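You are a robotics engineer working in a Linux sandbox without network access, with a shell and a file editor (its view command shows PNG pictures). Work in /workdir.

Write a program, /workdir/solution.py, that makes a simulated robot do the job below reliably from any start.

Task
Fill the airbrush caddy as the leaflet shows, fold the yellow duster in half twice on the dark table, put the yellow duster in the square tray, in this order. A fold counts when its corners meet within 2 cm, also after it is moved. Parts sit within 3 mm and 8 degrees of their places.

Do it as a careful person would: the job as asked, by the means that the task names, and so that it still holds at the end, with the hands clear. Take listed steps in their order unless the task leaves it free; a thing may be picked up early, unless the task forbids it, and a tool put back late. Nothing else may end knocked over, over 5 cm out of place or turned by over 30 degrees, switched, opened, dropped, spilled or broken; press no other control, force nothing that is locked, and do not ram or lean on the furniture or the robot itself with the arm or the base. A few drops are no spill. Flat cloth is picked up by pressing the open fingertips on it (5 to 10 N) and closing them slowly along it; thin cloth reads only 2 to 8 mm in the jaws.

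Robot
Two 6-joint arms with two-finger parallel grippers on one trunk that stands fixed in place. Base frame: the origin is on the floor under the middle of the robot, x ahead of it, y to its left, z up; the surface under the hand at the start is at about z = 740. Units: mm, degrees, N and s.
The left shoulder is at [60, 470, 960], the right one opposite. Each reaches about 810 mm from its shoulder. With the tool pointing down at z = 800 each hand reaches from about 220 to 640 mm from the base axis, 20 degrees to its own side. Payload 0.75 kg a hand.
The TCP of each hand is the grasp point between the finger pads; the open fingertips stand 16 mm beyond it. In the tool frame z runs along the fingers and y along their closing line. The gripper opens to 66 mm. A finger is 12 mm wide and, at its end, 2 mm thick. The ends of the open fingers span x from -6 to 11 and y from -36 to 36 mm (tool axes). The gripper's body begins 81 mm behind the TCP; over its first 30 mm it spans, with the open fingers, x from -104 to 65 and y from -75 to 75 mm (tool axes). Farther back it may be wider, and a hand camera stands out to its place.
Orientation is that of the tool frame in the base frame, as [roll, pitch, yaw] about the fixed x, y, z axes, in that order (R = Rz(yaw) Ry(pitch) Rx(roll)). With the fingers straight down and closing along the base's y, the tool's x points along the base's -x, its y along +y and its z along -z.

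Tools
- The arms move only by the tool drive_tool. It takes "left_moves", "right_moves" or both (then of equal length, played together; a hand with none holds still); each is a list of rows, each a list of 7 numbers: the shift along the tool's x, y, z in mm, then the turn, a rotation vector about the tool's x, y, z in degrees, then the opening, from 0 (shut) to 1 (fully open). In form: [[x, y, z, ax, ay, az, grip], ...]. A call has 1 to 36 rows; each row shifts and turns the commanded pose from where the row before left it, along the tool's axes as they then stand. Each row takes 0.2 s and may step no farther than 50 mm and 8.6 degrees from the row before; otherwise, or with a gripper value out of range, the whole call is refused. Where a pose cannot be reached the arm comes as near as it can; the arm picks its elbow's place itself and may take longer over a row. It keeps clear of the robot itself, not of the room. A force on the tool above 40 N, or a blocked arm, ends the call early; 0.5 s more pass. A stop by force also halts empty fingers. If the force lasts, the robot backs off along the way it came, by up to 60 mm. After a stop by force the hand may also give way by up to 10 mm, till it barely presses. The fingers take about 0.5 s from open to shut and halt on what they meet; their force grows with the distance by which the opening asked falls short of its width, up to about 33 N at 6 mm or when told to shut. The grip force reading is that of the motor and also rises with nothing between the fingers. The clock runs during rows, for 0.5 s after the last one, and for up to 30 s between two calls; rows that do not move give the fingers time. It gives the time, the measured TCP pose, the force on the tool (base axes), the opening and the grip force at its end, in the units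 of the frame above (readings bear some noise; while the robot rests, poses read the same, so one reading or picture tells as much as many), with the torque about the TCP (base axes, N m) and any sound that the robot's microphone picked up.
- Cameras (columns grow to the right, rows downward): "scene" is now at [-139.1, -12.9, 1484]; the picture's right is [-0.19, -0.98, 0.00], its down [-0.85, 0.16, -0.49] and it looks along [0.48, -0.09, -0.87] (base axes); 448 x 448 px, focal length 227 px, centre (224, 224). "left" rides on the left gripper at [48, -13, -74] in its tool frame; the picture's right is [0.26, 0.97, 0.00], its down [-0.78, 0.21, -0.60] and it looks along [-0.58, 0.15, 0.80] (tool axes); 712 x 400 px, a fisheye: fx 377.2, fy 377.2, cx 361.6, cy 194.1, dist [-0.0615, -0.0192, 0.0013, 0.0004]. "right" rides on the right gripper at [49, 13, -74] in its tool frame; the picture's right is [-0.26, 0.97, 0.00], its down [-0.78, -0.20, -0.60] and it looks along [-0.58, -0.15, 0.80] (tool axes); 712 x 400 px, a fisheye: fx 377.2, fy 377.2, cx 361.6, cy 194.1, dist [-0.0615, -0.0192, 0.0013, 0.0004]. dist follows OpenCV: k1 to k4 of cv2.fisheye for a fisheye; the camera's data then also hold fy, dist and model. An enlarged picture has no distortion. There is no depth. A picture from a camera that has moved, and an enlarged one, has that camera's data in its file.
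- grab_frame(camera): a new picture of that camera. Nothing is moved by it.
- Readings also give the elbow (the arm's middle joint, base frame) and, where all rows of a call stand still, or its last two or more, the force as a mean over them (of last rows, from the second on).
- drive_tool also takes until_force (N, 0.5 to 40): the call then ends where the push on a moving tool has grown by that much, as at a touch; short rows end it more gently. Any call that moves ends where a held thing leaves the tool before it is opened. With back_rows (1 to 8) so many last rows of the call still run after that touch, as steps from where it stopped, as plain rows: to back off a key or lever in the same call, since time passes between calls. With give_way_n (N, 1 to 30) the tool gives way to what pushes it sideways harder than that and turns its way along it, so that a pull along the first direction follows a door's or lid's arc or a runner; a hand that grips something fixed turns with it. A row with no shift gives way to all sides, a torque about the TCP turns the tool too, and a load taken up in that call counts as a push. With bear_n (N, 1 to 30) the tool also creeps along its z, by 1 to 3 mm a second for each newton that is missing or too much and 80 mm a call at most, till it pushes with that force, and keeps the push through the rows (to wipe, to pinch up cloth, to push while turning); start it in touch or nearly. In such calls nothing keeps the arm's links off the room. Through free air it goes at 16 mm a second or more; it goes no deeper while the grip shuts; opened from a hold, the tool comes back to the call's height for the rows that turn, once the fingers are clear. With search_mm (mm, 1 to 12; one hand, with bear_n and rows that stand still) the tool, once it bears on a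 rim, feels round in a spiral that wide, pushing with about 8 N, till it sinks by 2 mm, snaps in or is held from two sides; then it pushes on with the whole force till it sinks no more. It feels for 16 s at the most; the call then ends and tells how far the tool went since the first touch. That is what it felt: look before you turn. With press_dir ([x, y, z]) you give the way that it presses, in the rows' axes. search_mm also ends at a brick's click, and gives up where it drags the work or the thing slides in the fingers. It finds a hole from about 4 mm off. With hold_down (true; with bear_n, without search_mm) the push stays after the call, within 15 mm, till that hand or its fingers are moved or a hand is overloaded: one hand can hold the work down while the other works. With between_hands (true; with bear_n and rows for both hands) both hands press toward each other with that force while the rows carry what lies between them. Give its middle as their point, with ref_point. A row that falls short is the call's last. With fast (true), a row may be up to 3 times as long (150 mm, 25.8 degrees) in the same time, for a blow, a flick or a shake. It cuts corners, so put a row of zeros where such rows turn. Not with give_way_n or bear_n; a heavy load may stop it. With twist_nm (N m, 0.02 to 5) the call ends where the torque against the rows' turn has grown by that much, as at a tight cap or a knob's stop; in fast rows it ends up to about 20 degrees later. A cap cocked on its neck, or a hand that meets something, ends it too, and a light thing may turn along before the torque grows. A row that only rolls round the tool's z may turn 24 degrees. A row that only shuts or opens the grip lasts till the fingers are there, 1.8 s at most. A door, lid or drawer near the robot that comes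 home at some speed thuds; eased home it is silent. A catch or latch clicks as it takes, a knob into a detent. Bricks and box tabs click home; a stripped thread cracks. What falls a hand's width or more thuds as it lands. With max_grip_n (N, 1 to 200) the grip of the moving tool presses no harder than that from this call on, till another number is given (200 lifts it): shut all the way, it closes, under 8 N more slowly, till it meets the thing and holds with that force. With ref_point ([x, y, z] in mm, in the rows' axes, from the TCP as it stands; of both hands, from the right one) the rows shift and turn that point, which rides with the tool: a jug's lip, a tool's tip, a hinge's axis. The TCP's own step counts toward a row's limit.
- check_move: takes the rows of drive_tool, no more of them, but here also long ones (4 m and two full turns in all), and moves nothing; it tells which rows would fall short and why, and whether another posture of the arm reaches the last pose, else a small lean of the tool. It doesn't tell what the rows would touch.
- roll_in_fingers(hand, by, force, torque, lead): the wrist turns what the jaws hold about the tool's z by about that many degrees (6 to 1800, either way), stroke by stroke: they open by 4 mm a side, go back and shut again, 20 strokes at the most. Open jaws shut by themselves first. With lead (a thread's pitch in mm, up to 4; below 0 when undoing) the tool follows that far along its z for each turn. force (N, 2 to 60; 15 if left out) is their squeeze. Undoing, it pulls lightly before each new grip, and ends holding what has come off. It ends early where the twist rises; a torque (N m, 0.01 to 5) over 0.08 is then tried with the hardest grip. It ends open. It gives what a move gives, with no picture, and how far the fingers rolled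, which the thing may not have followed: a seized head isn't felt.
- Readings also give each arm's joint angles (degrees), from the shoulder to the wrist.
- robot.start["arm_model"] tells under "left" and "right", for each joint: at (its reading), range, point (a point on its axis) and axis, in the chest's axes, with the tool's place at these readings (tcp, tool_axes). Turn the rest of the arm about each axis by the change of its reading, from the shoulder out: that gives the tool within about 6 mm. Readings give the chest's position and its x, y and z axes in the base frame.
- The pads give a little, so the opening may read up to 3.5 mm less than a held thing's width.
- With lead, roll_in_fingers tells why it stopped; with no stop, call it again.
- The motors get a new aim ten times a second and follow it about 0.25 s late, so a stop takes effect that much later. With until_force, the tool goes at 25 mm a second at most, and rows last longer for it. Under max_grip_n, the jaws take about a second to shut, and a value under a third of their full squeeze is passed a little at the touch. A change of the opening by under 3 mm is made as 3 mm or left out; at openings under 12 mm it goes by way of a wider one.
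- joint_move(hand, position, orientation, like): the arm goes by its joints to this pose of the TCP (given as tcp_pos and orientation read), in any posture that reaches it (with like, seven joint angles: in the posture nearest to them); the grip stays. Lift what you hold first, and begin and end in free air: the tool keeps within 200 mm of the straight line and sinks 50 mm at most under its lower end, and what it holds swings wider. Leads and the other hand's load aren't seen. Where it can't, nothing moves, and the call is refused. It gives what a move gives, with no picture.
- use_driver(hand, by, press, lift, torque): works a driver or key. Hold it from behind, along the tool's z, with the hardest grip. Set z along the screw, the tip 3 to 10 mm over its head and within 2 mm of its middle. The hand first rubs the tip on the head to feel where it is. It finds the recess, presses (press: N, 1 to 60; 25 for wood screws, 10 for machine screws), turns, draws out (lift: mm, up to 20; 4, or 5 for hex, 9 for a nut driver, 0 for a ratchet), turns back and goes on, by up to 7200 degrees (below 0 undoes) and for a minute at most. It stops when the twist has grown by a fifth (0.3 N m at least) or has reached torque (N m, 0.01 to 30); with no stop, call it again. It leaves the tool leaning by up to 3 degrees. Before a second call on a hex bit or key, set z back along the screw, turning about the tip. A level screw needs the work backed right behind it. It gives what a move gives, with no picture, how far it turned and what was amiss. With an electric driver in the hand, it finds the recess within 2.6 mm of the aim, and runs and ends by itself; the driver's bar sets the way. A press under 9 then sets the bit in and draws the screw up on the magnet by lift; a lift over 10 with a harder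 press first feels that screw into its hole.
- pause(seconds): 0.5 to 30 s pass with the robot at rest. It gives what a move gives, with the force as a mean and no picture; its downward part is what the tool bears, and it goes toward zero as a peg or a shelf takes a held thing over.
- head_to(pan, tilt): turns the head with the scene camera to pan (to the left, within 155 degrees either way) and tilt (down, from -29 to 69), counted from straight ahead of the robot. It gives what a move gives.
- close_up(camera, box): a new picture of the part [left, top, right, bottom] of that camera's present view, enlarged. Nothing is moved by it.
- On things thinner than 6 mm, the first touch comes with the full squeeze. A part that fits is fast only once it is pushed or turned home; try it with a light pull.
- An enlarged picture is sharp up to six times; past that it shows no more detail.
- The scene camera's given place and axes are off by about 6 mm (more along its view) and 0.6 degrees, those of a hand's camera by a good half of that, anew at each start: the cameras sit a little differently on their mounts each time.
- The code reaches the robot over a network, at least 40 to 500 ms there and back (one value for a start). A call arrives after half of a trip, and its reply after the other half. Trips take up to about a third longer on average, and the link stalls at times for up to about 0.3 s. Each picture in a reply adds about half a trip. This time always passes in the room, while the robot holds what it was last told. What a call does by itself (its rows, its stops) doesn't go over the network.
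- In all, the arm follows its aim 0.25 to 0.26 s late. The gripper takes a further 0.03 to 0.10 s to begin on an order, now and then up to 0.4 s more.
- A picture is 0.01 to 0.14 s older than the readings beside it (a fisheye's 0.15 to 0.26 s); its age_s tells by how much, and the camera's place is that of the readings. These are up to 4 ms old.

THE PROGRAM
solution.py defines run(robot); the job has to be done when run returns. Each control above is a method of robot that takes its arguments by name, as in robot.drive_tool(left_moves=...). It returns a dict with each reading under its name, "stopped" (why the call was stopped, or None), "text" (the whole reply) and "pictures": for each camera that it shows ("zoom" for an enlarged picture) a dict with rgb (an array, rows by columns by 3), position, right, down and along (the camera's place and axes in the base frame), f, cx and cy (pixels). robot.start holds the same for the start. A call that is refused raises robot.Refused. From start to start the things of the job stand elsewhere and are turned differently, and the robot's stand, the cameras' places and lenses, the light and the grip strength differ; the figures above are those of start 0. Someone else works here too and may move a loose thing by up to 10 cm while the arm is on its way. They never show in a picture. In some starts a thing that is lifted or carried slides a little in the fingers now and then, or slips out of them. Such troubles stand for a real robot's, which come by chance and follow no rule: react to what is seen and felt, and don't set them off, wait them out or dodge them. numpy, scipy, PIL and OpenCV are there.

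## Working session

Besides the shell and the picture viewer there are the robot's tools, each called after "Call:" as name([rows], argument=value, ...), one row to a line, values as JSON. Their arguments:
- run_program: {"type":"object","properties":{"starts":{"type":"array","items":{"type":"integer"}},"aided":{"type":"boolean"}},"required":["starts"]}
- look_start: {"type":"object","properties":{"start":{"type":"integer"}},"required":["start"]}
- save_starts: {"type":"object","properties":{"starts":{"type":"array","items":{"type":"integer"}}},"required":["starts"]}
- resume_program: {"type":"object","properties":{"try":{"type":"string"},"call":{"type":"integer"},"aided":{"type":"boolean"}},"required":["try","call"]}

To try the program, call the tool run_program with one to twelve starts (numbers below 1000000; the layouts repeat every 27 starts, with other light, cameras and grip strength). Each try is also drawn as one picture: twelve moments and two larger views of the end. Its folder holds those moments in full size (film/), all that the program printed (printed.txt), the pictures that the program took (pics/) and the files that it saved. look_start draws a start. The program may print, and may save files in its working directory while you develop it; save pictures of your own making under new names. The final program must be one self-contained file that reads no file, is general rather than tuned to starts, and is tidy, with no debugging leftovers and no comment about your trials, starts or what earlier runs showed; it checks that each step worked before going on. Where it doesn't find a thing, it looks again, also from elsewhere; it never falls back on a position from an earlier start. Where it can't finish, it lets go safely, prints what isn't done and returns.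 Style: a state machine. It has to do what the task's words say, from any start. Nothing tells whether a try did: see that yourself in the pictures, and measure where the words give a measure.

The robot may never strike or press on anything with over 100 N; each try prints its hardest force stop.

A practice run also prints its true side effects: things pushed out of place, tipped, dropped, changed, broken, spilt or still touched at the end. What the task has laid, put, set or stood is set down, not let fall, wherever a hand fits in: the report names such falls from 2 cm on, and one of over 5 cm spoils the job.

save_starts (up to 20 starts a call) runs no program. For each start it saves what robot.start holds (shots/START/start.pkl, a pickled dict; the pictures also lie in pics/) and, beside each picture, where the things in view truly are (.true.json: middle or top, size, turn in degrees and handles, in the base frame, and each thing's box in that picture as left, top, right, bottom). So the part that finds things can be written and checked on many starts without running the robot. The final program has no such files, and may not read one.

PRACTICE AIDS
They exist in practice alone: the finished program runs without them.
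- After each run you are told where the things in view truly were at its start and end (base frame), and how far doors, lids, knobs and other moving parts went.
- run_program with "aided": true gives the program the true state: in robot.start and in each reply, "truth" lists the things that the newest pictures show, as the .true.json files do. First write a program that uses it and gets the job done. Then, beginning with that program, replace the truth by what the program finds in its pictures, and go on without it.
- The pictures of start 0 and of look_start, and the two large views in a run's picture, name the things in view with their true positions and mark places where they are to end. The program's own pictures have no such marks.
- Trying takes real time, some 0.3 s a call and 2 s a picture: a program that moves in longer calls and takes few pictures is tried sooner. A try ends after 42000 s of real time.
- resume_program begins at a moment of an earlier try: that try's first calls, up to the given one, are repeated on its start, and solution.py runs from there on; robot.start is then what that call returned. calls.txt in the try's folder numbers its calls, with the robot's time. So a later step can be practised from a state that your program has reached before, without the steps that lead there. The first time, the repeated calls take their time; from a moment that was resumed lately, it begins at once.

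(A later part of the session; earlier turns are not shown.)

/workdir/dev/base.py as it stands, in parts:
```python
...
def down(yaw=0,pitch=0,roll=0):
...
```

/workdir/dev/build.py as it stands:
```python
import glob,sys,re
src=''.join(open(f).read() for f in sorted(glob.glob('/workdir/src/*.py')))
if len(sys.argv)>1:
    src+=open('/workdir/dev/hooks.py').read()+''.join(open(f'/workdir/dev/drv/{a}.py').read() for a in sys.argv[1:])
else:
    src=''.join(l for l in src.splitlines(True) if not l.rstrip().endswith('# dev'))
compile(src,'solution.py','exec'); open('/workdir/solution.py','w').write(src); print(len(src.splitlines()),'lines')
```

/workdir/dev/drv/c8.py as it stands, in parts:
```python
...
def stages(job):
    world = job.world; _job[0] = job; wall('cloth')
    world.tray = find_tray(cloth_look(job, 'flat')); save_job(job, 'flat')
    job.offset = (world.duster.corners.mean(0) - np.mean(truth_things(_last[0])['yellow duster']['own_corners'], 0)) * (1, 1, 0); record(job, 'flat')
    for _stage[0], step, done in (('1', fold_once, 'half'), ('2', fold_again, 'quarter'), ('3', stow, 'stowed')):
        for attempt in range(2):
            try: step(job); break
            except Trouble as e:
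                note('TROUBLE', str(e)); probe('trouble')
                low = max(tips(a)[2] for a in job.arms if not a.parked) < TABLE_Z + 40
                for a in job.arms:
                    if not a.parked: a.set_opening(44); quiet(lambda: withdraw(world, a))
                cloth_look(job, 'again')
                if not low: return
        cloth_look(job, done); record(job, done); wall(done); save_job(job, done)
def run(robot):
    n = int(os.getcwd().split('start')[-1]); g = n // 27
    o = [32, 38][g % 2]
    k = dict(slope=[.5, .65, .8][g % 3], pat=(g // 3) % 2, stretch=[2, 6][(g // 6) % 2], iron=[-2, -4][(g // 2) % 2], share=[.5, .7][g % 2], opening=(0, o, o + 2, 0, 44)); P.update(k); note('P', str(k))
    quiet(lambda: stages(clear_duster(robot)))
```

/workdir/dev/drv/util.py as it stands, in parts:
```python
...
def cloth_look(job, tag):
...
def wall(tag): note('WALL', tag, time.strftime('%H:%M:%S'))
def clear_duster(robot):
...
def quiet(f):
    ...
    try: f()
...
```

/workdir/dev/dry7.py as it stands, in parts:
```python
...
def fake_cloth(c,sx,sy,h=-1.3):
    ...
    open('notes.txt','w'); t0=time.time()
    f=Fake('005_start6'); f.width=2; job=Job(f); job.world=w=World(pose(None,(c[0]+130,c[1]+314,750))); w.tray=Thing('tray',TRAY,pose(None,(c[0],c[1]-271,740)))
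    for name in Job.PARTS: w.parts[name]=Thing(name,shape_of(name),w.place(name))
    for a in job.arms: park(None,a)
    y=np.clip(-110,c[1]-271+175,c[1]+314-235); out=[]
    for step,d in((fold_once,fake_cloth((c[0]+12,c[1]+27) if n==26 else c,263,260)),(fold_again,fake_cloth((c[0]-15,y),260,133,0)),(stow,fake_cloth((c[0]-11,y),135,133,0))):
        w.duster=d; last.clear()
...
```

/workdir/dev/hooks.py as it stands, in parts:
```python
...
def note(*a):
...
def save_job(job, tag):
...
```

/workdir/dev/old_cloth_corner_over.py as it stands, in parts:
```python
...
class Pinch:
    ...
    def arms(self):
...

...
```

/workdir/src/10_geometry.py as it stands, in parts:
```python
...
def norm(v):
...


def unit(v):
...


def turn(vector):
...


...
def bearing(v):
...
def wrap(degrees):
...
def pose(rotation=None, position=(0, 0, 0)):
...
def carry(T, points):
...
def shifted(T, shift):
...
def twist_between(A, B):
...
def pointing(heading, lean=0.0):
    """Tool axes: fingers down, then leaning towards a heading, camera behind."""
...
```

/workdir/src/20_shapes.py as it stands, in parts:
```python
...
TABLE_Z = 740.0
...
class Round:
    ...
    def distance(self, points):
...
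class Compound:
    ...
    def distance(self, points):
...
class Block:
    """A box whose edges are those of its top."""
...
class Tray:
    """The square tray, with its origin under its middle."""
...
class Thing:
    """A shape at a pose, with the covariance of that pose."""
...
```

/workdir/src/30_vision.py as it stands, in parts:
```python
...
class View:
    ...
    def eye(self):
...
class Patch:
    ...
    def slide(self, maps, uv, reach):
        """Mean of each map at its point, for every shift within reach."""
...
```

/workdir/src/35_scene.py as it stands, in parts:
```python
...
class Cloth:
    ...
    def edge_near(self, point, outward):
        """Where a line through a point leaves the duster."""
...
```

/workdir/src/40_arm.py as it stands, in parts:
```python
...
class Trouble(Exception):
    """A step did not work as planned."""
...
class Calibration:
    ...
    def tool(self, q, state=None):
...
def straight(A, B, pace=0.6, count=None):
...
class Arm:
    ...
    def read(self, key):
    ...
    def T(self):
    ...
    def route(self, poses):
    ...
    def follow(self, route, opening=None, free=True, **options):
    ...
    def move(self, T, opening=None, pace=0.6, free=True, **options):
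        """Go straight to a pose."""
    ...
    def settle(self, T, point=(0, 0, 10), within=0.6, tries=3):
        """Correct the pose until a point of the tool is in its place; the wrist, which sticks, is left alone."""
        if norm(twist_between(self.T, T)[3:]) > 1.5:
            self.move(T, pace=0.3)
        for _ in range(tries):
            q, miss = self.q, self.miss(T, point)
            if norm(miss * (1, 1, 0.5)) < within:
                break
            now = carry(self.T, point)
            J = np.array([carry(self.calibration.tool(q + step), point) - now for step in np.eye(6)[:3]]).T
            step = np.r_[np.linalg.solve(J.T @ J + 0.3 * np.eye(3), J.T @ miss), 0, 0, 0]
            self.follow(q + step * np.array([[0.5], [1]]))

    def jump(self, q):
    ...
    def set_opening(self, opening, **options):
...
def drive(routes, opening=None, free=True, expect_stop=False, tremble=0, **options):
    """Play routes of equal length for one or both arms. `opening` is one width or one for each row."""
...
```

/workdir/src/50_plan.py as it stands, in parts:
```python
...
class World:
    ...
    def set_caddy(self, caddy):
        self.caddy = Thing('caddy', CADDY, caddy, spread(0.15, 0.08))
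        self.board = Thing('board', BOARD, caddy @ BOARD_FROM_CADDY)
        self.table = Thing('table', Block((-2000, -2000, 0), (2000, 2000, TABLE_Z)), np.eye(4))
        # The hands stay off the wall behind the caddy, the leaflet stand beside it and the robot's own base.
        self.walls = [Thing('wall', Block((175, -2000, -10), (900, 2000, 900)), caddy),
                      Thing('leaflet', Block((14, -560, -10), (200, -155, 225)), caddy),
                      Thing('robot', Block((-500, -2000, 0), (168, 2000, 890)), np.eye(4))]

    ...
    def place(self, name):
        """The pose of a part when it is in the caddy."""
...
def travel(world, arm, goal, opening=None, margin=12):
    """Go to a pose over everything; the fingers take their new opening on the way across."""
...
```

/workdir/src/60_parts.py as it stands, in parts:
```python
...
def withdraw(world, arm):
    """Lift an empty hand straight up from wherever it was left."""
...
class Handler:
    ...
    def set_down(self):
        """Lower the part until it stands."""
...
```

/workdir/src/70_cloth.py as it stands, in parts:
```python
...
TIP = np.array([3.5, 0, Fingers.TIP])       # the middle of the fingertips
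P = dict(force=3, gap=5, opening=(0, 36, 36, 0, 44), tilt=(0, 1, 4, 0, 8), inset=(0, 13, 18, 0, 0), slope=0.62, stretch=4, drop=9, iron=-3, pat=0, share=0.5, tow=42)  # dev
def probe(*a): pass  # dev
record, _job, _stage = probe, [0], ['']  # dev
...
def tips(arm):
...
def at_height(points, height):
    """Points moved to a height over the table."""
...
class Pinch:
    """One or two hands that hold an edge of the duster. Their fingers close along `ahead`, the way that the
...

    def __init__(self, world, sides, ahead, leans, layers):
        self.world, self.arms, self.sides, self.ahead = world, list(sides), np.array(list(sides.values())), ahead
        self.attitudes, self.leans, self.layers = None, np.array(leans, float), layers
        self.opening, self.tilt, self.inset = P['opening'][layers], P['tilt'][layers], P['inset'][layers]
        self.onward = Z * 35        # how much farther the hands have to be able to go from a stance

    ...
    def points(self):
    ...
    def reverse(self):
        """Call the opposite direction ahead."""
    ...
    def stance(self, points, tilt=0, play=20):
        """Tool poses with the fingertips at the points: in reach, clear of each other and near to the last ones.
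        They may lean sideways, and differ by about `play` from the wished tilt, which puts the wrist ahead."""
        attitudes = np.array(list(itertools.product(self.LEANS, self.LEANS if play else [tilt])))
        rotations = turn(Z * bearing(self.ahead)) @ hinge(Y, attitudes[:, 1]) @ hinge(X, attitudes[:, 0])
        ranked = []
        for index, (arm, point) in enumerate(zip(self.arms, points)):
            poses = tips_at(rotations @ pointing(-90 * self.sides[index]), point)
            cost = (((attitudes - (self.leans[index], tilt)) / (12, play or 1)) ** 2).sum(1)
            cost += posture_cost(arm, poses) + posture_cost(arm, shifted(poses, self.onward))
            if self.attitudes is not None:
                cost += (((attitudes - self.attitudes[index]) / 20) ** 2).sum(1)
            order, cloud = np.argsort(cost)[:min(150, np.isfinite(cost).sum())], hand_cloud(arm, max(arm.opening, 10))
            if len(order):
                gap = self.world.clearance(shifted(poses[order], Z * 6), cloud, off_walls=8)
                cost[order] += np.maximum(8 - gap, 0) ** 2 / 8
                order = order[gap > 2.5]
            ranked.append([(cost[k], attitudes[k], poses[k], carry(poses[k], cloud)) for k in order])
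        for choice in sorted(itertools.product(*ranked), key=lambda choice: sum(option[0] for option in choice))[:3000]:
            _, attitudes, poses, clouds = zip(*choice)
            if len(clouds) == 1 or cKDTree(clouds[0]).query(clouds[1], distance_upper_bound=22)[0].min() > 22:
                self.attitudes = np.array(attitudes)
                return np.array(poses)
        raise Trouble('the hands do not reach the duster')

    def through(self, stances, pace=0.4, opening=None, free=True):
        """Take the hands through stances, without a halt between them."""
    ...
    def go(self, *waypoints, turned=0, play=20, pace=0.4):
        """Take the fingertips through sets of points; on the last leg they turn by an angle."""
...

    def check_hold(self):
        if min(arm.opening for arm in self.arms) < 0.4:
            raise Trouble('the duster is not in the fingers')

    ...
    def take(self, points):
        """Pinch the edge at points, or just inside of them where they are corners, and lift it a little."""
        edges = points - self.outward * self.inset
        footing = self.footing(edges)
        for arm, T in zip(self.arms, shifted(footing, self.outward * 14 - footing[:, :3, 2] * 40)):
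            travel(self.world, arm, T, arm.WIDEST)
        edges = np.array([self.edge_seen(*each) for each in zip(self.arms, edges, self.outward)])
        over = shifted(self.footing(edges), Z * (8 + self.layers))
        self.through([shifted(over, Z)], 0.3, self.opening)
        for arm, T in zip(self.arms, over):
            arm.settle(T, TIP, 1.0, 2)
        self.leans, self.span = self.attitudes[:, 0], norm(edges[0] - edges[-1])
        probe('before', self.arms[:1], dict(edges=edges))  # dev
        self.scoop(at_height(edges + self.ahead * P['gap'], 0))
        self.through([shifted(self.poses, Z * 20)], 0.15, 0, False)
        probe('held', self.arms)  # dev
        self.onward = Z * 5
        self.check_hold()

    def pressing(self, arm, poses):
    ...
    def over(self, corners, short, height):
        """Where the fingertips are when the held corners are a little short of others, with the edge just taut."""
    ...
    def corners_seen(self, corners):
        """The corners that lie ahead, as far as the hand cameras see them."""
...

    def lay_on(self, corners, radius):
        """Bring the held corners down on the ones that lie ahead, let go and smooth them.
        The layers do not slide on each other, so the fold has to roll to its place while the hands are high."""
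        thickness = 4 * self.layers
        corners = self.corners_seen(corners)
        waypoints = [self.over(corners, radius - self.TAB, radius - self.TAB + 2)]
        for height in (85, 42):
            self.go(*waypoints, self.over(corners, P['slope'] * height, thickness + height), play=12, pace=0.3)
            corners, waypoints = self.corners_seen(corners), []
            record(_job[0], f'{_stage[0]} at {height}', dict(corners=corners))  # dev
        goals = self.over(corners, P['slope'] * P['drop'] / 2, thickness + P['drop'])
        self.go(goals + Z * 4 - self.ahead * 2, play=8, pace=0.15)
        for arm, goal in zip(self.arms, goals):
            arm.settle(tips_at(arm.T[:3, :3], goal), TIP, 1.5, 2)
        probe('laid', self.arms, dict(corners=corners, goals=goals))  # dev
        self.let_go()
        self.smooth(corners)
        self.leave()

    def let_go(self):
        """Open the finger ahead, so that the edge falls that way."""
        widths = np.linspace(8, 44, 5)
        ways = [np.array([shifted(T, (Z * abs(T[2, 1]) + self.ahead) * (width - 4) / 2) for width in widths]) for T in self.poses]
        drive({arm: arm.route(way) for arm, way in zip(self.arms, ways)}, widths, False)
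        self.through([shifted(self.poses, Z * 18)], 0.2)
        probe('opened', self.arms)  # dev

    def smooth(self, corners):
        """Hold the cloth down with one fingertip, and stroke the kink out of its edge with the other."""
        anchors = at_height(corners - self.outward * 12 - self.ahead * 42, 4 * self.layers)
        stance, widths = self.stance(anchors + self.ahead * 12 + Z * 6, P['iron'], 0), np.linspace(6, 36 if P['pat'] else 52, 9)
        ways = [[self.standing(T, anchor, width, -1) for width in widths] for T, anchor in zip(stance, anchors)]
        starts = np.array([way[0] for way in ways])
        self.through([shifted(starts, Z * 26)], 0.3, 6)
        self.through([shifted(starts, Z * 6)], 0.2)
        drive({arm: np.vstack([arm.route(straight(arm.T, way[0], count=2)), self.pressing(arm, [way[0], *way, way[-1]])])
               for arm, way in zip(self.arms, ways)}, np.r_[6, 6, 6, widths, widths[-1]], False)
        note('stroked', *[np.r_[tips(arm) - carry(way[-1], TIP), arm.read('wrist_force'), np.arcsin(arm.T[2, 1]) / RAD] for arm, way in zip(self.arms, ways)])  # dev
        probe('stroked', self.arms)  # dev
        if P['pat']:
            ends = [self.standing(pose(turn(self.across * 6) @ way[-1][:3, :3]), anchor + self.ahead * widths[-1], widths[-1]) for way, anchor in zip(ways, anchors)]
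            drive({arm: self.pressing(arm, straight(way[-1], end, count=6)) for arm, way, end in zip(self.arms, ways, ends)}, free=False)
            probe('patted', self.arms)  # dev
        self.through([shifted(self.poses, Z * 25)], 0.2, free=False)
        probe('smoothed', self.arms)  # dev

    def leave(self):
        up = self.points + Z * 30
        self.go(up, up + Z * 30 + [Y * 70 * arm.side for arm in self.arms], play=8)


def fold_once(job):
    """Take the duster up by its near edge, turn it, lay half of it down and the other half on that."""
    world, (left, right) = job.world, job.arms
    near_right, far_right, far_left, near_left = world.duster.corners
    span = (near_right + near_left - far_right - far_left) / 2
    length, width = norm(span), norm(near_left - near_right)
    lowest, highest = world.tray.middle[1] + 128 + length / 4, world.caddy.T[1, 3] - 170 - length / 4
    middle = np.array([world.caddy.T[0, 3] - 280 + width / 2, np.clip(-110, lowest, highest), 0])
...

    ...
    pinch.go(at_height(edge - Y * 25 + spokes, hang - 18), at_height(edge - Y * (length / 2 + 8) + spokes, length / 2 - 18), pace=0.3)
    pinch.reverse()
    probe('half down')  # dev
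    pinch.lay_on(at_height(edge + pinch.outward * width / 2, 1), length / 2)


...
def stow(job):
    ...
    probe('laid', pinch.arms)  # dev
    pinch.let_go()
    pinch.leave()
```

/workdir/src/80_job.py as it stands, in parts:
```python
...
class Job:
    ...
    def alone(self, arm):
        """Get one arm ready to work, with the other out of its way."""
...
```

```bash
cd /workdir && cp src/70_cloth.py dev/70_cloth_020.py && python - <<'E'
import re
def sub(path,a,b):
    s=open(path).read(); assert s.count(a)==1,(path,a,s.count(a)); open(path,'w').write(s.replace(a,b))
# leaning leaflet
sub('src/50_plan.py',"Thing('leaflet', Block((14, -560, -10), (200, -155, 225)), caddy),",
    "Thing('leaflet', Block((0, -640, -20), (200, -155, 305)), caddy @ pose(turn(Y * 22), (14, 0, -10))),")
sub('src/50_plan.py',"Block((-500, -2000, 0), (168, 2000, 890))","Block((-500, -2000, 0), (176, 2000, 890))")
# two-arm settle
sub('src/40_arm.py','''        """Correct the pose until a point of the tool is in its place; the wrist, which sticks, is left alone."""
        if norm(twist_between(self.T, T)[3:]) > 1.5:
            self.move(T, pace=0.3)
        for _ in range(tries):
            q, miss = self.q, self.miss(T, point)
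            if norm(miss * (1, 1, 0.5)) < within:
                break
            now = carry(self.T, point)
            J = np.array([carry(self.calibration.tool(q + step), point) - now for step in np.eye(6)[:3]]).T
            step = np.r_[np.linalg.solve(J.T @ J + 0.3 * np.eye(3), J.T @ miss), 0, 0, 0]
            self.follow(q + step * np.array([[0.5], [1]]))
''','''        """Correct the pose until a point of the tool is in its place."""
        if norm(twist_between(self.T, T)[3:]) > 1.5:
            self.move(T, pace=0.3)
        settle({self: carry(T, point)}, point, within, tries)

    def nudge(self, point, goal):
        """A short route that takes a point of the tool to a goal; the wrist, which sticks, is left alone."""
        q, now = self.q, carry(self.T, point)
        J = np.array([carry(self.calibration.tool(q + step), point) - now for step in np.eye(6)[:3]]).T
        step = np.r_[np.linalg.solve(J.T @ J + 0.3 * np.eye(3), J.T @ (goal - now)), 0, 0, 0]
        return q + step * np.array([[0.5], [1]])
''')
open('src/40_arm.py','a').write('''

def settle(goals, point, within, tries, weights=(1, 1, 0.5)):
    """Correct one or both arms until a point of each tool is at its goal."""
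    for _ in range(tries):
        routes = {arm: arm.nudge(point, goal) for arm, goal in goals.items()
                  if norm((goal - carry(arm.T, point)) * weights) >= within}
        if routes:
            drive(routes)
''')
p='src/70_cloth.py'; s=open(p).read()
s=re.sub(r"P = dict\(.*","P = dict(force=3, gap=5, opening=(0, 35, 39, 0, 44), tilt=(0, 2, 8, 0, 8), inset=(0, 13, 18, 0, 0), lead=(0, 10, 27, 0, 0), beyond=(0, -4, 3, 0, 0), stretch=4, drop=9, iron=-3, wedge=(0, 1, 1), room=36, tow=42, retry=3.2)  # dev",s)
s=s.replace('''        for arm, T in zip(self.arms, over):
            arm.settle(T, TIP, 1.0, 2)
''','''        for arm, T in zip(self.arms, over):
            arm.settle(T, TIP, tries=0)
        self.settle(carry_all(over), 1.2)
'''.replace('carry_all(over)','(over @ np.r_[TIP, 1])[:, :3]'))
s=s.replace('''    def check_hold(self):''','''    def settle(self, points, within=2):
        settle(dict(zip(self.arms, points)), TIP, within, 2, 1)

    def check_hold(self):''')
a=s.index('    def lay_on('); b=s.index('    def let_go(')
s=s[:a]+'''    def lay_on(self, corners, radius):
        """Bring the held corners down on the ones that lie ahead, let go and smooth them.
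        The layers do not slide on each other: where the corners end is decided as the fold closes."""
        thickness, lead = 4 * self.layers, P['lead'][self.layers]
        corners = self.corners_seen(corners)
        self.go(self.over(corners, radius - self.TAB, radius - self.TAB + 2), self.over(corners, 90 - lead, thickness + 85), play=12, pace=0.3)
        corners = self.corners_seen(corners)
        if self.layers == 1:
            self.ahead = unit(np.cross(self.sides @ corners, Z))
        for height in (66, 40):
            goals = self.over(corners, height - lead, thickness + height)
            self.go(goals, play=8, pace=0.12)
            if height > 50:
                self.settle(goals)
            probe(f'at {height}', self.arms[:1], dict(corners=corners, goals=goals))  # dev
        corners = self.corners_seen(corners)
        goals = self.over(corners, -P['beyond'][self.layers], thickness + P['drop'])
        self.go(goals + Z * 3 - self.ahead * 2, play=8, pace=0.15)
        self.settle(goals)
        probe('laid', self.arms, dict(corners=corners, goals=goals))  # dev
        self.let_go()
        (self.flatten if P['wedge'][self.layers] else self.smooth)(corners)
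        self.leave()

    def flatten(self, corners):
        """Push over the kink that the fingers have left in the edge, and press it down."""
        spots = at_height(corners - self.outward * (self.inset + 2), 4 * self.layers + 2)
        *way, ends = [self.stance(spots - self.ahead * back + Z * up, play=10) for back, up in ((26, 26), (26, 15), (18, 6), (5, 0))]
        self.through(way[:1], 0.3, 0)
        self.through(way[1:2], 0.2)
        self.settle((way[1] @ np.r_[TIP, 1])[:, :3], 3)
        drive({arm: np.vstack([arm.route(np.concatenate([straight(arm.T, near, count=3), straight(near, end, count=3)])),
                               self.pressing(arm, [shifted(end, -Z * 2)] * 3)])
               for arm, near, end in zip(self.arms, way[2], ends)}, free=False)
        note('pressed', *[np.r_[tips(arm) - carry(end, TIP), arm.read('wrist_force')] for arm, end in zip(self.arms, ends)])  # dev
        probe('stroked', self.arms)  # dev
        self.through([shifted(self.poses, Z * 25)], 0.2, free=False)
        probe('smoothed', self.arms)  # dev

'''+s[b:]
s=s.replace("np.linspace(6, 36 if P['pat'] else 52, 9)","np.linspace(6, 52, 9)")
a=s.index("        if P['pat']:"); b=s.index("        self.through([shifted(self.poses, Z * 25)], 0.2, free=False)",a); s=s[:a]+s[b:]
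s=s.replace('''    def leave(self):''','''    def slide(self, start, shift):
        """Press the shut fingers on the cloth and draw it over the table."""
        (arm,), (T,) = self.arms, self.stance(at_height(start, 2 * self.layers)[None])
        travel(self.world, arm, shifted(T, Z * 30), 0)
        arm.move(shifted(T, Z * 6), pace=0.3)
        arm.follow(np.vstack([arm.route(straight(arm.T, T, count=2)), self.pressing(arm, [T, *straight(T, shifted(T, shift), 0.15)])]), free=False)
        self.through([shifted(self.poses, Z * 30)], 0.2, free=False)

    def leave(self):''')
s=s[:s.index('def fold_once')]+'''def fold_once(world, left, right):
    """Take the duster up by its near edge, turn it, lay half of it down and the other half on that."""
    near_right, far_right, far_left, near_left = world.duster.corners
    span = (near_right + near_left - far_right - far_left) / 2
    length, width = norm(span), norm(near_left - near_right)
    x = max(world.table_edge + 20 + width / 2, 422)
    lowest, highest = world.tray.middle[1] + 105 + (P['room'] if x < 480 else 16) + length / 4, world.board_edge - 18 - length / 4
    middle = np.array([x, np.clip(-110, lowest, highest), 0])
    pinch = Pinch(world, {left: -1, right: 1}, unit(span), (20, 4), 1)
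    pinch.take(np.array([near_left, near_right]))

    hang = length - pinch.TAB
    spokes, edge = np.outer((-1, 1), X) * pinch.span / 2, middle + Y * length / 4
    start, turned = pinch.points, wrap(-90 - bearing(pinch.ahead))
    high = at_height(edge + Y * 15, hang + 20)
    pinch.go(at_height(start, 110), high - X * 40 + spokes @ turn(-Z * turned).T, high + spokes, turned=turned)
    probe('turned')  # dev
    pinch.go(at_height(edge - Y * 25 + spokes, hang - 18), at_height(edge - Y * (length / 2 + 8) + spokes, length / 2 - 18), pace=0.3)
    pinch.reverse()
    probe('half down', (), dict(edge=edge))  # dev
    pinch.lay_on(at_height(edge + pinch.outward * width / 2, 1), length / 2)


def fold_again(world, left, right):
    """Turn the near end of the halved duster over onto its far end."""
    near_right, far_right, far_left, near_left = world.duster.corners
    span = (near_right + near_left - far_right - far_left) / 2
    pinch = Pinch(world, {left: -1, right: 1}, unit(span), (28, -20), 2)
    pinch.take(np.array([near_left, near_right]))
    if left.opening < P['retry']:
        pinch.reverse()
        pinch.set_down()
        raise Trouble('only one layer is in the fingers')
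    pinch.reverse()
    back = np.clip(pinch.points[:, 0].mean() - max(world.table_edge - 5, 300), 0, 60)
    pinch.go(at_height(pinch.points - pinch.ahead * back, norm(span) / 2 - 18), pace=0.3)
    probe('risen')  # dev
    pinch.lay_on(np.array([far_left, far_right]) - pinch.ahead * (55 + back), norm(span) / 2)


def stow(world, left, right):
    """Take the folded duster by a fold and draw it into the tray."""
    tray, (near_right, far_right, far_left, near_left) = world.tray, world.duster.corners
    span = (near_right + far_right - far_left - near_left) / 2
    pinch = Pinch(world, {right: -1}, unit(span), (0,), 4)
    edge = world.duster.edge_near((near_right + far_right) / 2, pinch.ahead)
    room = tray.distance(at_height(edge, 15)[None])[0]
    note('room', room)  # dev
    if room < 28:
        return pinch.slide(world.duster.middle - pinch.ahead * 35, pinch.ahead * (room - 40))
    pinch.take(edge[None])
    turned = (bearing(tray.T[:3, 0]) - bearing(span) + 45) % 90 - 45
    ahead = turn(Z * turned) @ pinch.ahead
    goal = at_height(tray.middle + ahead * (norm(span) / 2 - pinch.TAB + 4), Tray.FLOOR + 16)[None]
    pinch.go(at_height(pinch.points, P['tow']), at_height(goal - ahead * 40, P['tow']), turned=turned, pace=0.3)
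    probe('over tray')  # dev
    pinch.go(goal, play=12, pace=0.25)
    probe('laid', pinch.arms)  # dev
    pinch.let_go()
    pinch.leave()
'''
s=s.replace('''        pinch.reverse()
        pinch.set_down()
''','''        pinch.let_go()
        pinch.leave()
''')
open(p,'w').write(s)
sub('src/50_plan.py',"        # The hands stay off the wall","        self.table_edge, self.board_edge = caddy[0, 3] - 297, caddy[1, 3] - 151\n        # The hands stay off the wall")
p='dev/drv/c8.py'; s=open(p).read()
s=s[:s.index("    for _stage[0], step, done")]+'''    for _stage[0], step, done in (('1', fold_once, 'half'), ('2', fold_again, 'quarter'), ('3', stow, 'stowed')):
        for attempt in range(3):
            try:
                step(world, *job.arms); cloth_look(job, done)
                if done != 'stowed' or norm(world.duster.middle - world.tray.middle) < 80: break
                record(job, '3 slid')
            except Trouble as e:
                note('TROUBLE', str(e)); probe('trouble')
                low = max(tips(a)[2] for a in job.arms if not a.parked) < TABLE_Z + 40 or 'layer' in str(e)
                for a in job.arms:
                    if not a.parked: a.set_opening(44); quiet(lambda: withdraw(world, a))
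                cloth_look(job, 'again')
                if not low or attempt == 2: return
        record(job, done); wall(done); save_job(job, done)
def run(robot):
    n = int(os.getcwd().split('start')[-1]); g = n // 27
    k = dict(tilt=(0, 2, [7, 9, 12][g % 3], 0, 8), opening=(0, 35, [38, 44][(g // 3) % 2], 0, 44), inset=(0, 13, [16, 22][(g // 6) % 2], 0, 0), wedge=(0, g % 4 != 0, g % 4 != 1), room=[36, 16][g % 2]); P.update(k); note('P', str(k))
    quiet(lambda: stages(clear_duster(robot)))
'''
open('dev/drv/c9.py','w').write(s)
sub('dev/dry7.py',"step(job);","step(w,*job.arms);")
sub('dev/dry7.py',"y=np.clip(-110,c[1]-271+175,c[1]+314-235)","y=np.clip(-110,c[1]-271+(206 if c[0]<500 else 186),c[1]+314-235); x=max(c[0]-17,422)")
sub('dev/dry7.py',"fake_cloth((c[0]-15,y),260,133,0)","fake_cloth((x,y),260,133,0)")
sub('dev/dry7.py',"fake_cloth((c[0]-11,y),135,133,0)","fake_cloth((max(c[0]-50,420),max(y,c[1]-271+200)),135,133,0)")
sub('dev/dry7.py',"f.width=2;","f.width=4;")
E
grep -n "class Tray" -A22 src/20_shapes.py | head -40; python dev/build.py util c9 && cd dev && python dry7.py "" 2>&1 | cut -c1-260
```

```text
206:class Tray:
207-    """The square tray, with its origin under its middle."""
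208-    HALF, RIM, FLOOR = 100.0, 22.0, 4.0
209-    middle, reach = Z * 11, 142
210-
211-    def __init__(self):
212-        self.outside = Block((-self.HALF, -self.HALF, 0), (self.HALF, self.HALF, self.RIM))
213-        self.hollow = Block((4 - self.HALF, 4 - self.HALF, self.FLOOR), (self.HALF - 4, self.HALF - 4, 500))
214-
215-    def distance(self, points):
216-        return np.maximum(self.outside.distance(points), -self.hollow.distance(points))
217-
218-    def edges(self, eye, step):
219-        return self.outside.edges(eye, step)
220-
221-
222-CADDY, TRAY = Caddy(), Tray()
223-BOARD = Block((-170, -150, -10), (170, 150, 0))
224-BOARD_FROM_CADDY = pose(position=(-91, 0, 0))
225-
226-
227-class Fingers:
228-    """Both fingers at one opening, in the tool frame."""
2599 lines
0 (422, -174) FAIL a pose is out of reach fold_once2254 lay_on2179 let19 let_go2202 | [-28,32][-32,0,28,0] v[65,64,51,67,17,11,32,28] | [0][0,0] vNone 172 4
1 (472, -124) [-20,-4][-20,0,-16,-8] v[81,81,165,104,102,104,76,111] | [-32,28][-32,0,28,0] v[65,64,46,55,10,17,28,32] | [0][0,0] vNone 187 5
2 (472, -74) [-20,-4][-20,0,-16,-8] v[81,81,165,104,102,103,76,111] | [-32,28][-32,0,28,0] v[65,64,46,55,10,17,28,32] | [0][0,0] vNone 184 5
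3 (472, -174) [-20,-4][-20,0,-16,-8] v[81,80,165,104,102,104,76,111] | [-32,28][-32,0,28,0] v[65,64,46,55,10,17,28,32] | [0][0,0] vNone 190 5
4 (422, -74) FAIL a pose is out of reach fold_once2254 lay_on2179 let19 let_go2202 | [-28,32][-32,0,28,0] v[65,64,51,67,17,11,32,28] | [0][0,0] vNone 166 4
5 (522, -24) [-16,-4][-16,8,-28,-12] v[81,81,205,99,140,109,99,129] | FAIL a pose is out of reach fold_again2271 lay_on2179 let19 let_go2202 | [0][0,0] vNone 168 4
6 (422, -24) [-16,-4][-16,0,-16,-4] v[81,81,133,105,99,104,75,104] | [-28,32][-28,0,32,0] v[65,64,51,67,17,11,32,28] | [0][0,0] vNone 182 5
8 (522, 26) FAIL a pose is out of reach fold_once2254 lay_on2179 let19 let_go2202 | [-36,24][-36,0,24,0] v[75,65,41,57,6,24,25,36] | [0][0,0] vNone 169 4
9 (472, -24) FAIL a pose is out of reach fold_once2254 lay_on2179 let19 let_go2202 | [-32,28][-32,0,28,0] v[65,64,45,56,10,17,28,32] | [0][0,0] vNone 167 4
10 (522, -124) [-20,-4][-24,4,-28,-12] v[81,81,205,98,138,109,83,129] | FAIL a pose is out of reach fold_again2271 lay_on2179 let19 let_go2202 | [0][0,0] vNone 172 4
18 (422, 27) FAIL a pose is out of reach fold_once2254 lay_on2179 let19 let_go2202 | [-40,20][-36,0,20,0] v[64,65,59,64,4,32,25,41] | [0][0,0] vNone 166 4
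21 (422, -124) FAIL a pose is out of reach fold_once2254 lay_on2179 let19 let_go2202 | [-28,32][-32,0,28,0] v[65,64,51,67,17,11,32,28] | [0][0,0] vNone 169 4
26 (522, -124) [-20,-4][-24,4,-28,-12] v[81,81,205,98,138,109,83,129] | FAIL a pose is out of reach fold_again2271 lay_on2179 let19 let_go2202 | [0][0,0] vNone 172 4
```

```bash
cd /workdir && cat > dev/sub.py <<'E'
def sub(path,a,b):
    path='/workdir/'+path; s=open(path).read(); assert s.count(a)==1,(path,a,s.count(a)); open(path,'w').write(s.replace(a,b))
E
cd dev && python - <<'E'
from sub import sub
p='src/70_cloth.py'
sub(p,"def __init__(self, world, sides, ahead, leans, layers):","def __init__(self, world, sides, ahead, leans, layers, cameras=1):")
sub(p,"self.attitudes, self.leans, self.layers = None, np.array(leans, float), layers","self.attitudes, self.leans, self.layers, self.cameras = None, np.array(leans, float), layers, cameras")
sub(p,"pointing(-90 * self.sides[index])","pointing(-90 * self.sides[index] * self.cameras)")
sub(p,"unit(span), (28, -20), 2)","unit(span), (24, -12) if P['cameras'] < 0 else (28, -20), 2, P['cameras'])")
sub(p,"retry=3.2)","retry=3.2, cameras=-1)")
sub(p,"        for height in (66, 40):","        self.onward = self.ahead * 24 + Z * 10\n        for height in (66, 40):")
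sub(p,"        self.through([shifted(self.poses, Z * 18)], 0.2)\n","        self.onward = Z * 5\n        self.through([shifted(self.poses, Z * 18)], 0.2)\n")
sub('dev/drv/c9.py',"room=[36, 16][g % 2])","room=[36, 16][g % 2], cameras=1 if g % 12 in (0, 4, 8) else -1)")
E
cd .. && python dev/build.py util c9 && cd dev && python dry7.py "" 2>&1 | cut -c1-260;  python dry7.py "P.update(cameras=1,wedge=(0,0,0),tilt=(0,2,12,0,8),inset=(0,13,22,0,0),room=16)" 6 2>&1 | cut -c1-260; python dry7.py "P.update(wedge=(0,0,0),tilt=(0,2,12,0,8),inset=(0,13,22,0,0))" 6 2>&1 | cut -c1-260
```

```text
2601 lines
0 (422, -174) [-20,-4][-20,0,-12,-4] v[81,80,146,105,109,104,80,104] | [-28,12][-32,-4,12,0] v[104,104,102,61,131,83,153,120] | [0][0,0] vNone 189 5
1 (472, -124) [-20,-4][-20,0,-20,-8] v[81,81,165,104,102,104,76,118] | [-24,12][-32,-4,12,0] v[104,104,91,61,119,83,153,120] | [0][0,0] vNone 190 5
2 (472, -74) [-20,-4][-20,0,-20,-8] v[81,81,165,104,102,103,76,118] | [-24,12][-32,-4,12,0] v[104,104,91,61,119,83,153,120] | [0][0,0] vNone 187 5
3 (472, -174) [-20,-4][-20,0,-20,-8] v[81,80,165,104,102,104,76,118] | [-24,12][-32,-4,12,0] v[104,104,91,61,119,83,153,120] | [0][0,0] vNone 193 5
4 (422, -74) [-20,-4][-20,0,-12,-4] v[81,81,146,105,109,104,80,104] | [-28,12][-32,-4,12,0] v[104,104,102,61,131,83,153,120] | [0][0,0] vNone 184 5
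5 (522, -24) [-16,-4][-24,4,-32,-12] v[81,81,205,99,140,109,87,137] | [-24,16][-40,-12,16,0] v[104,104,91,73,119,95,173,128] | [0][0,0] vNone 187 4
6 (422, -24) [-16,-4][-16,0,-16,-8] v[81,81,133,105,99,104,75,111] | [-24,12][-28,0,12,0] v[104,104,91,60,119,83,145,120] | [0][0,0] vNone 184 5
8 (522, 26) FAIL the hands do not reach the duster fold_once2256 lay_on2181 flatten2187 stance2037 | [-24,16][-32,-4,16,0] v[97,104,95,71,118,95,153,128] | [0][0,0] vNone 176 4
9 (472, -24) [-16,-4][-16,0,-24,-8] v[81,81,150,95,96,113,70,124] | [-28,12][-28,0,12,0] v[104,104,103,61,131,83,153,120] | [0][0,0] vNone 184 5
10 (522, -124) [-20,-4][-24,4,-32,-12] v[81,81,205,98,138,109,83,137] | [-24,16][-40,-12,16,0] v[104,104,91,73,119,95,173,128] | [0][0,0] vNone 191 4
18 (422, 27) [-16,-4][-16,0,-28,-12] v[80,81,87,95,61,106,76,121] | [-24,12][-24,0,12,0] v[104,104,92,59,119,83,145,120] | [0][0,0] vNone 186 5
21 (422, -124) [-20,-4][-20,0,-12,-4] v[81,80,146,105,109,104,80,104] | [-28,12][-32,-4,12,0] v[104,104,102,61,131,83,153,120] | [0][0,0] vNone 186 5
26 (522, -124) [-20,-4][-24,4,-32,-12] v[81,81,205,98,138,109,83,137] | [-24,16][-40,-12,16,0] v[104,104,91,73,119,95,173,128] | [0][0,0] vNone 190 4
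6 (422, -24) [-16,-4][-16,0,-16,-4] v[81,81,167,105,113,103,84,104] | [-32,32][-32,0,28,0] v[57,56,42,64,5,12,21,24] | [0][0,0] vNone 188 4
6 (422, -24) [-16,-4][-16,0,-16,-8] v[81,81,133,105,99,104,75,111] | [-24,8][-28,0,8,0] v[114,113,97,54,127,79,155,121] | [0][0,0] vNone 188 4
```

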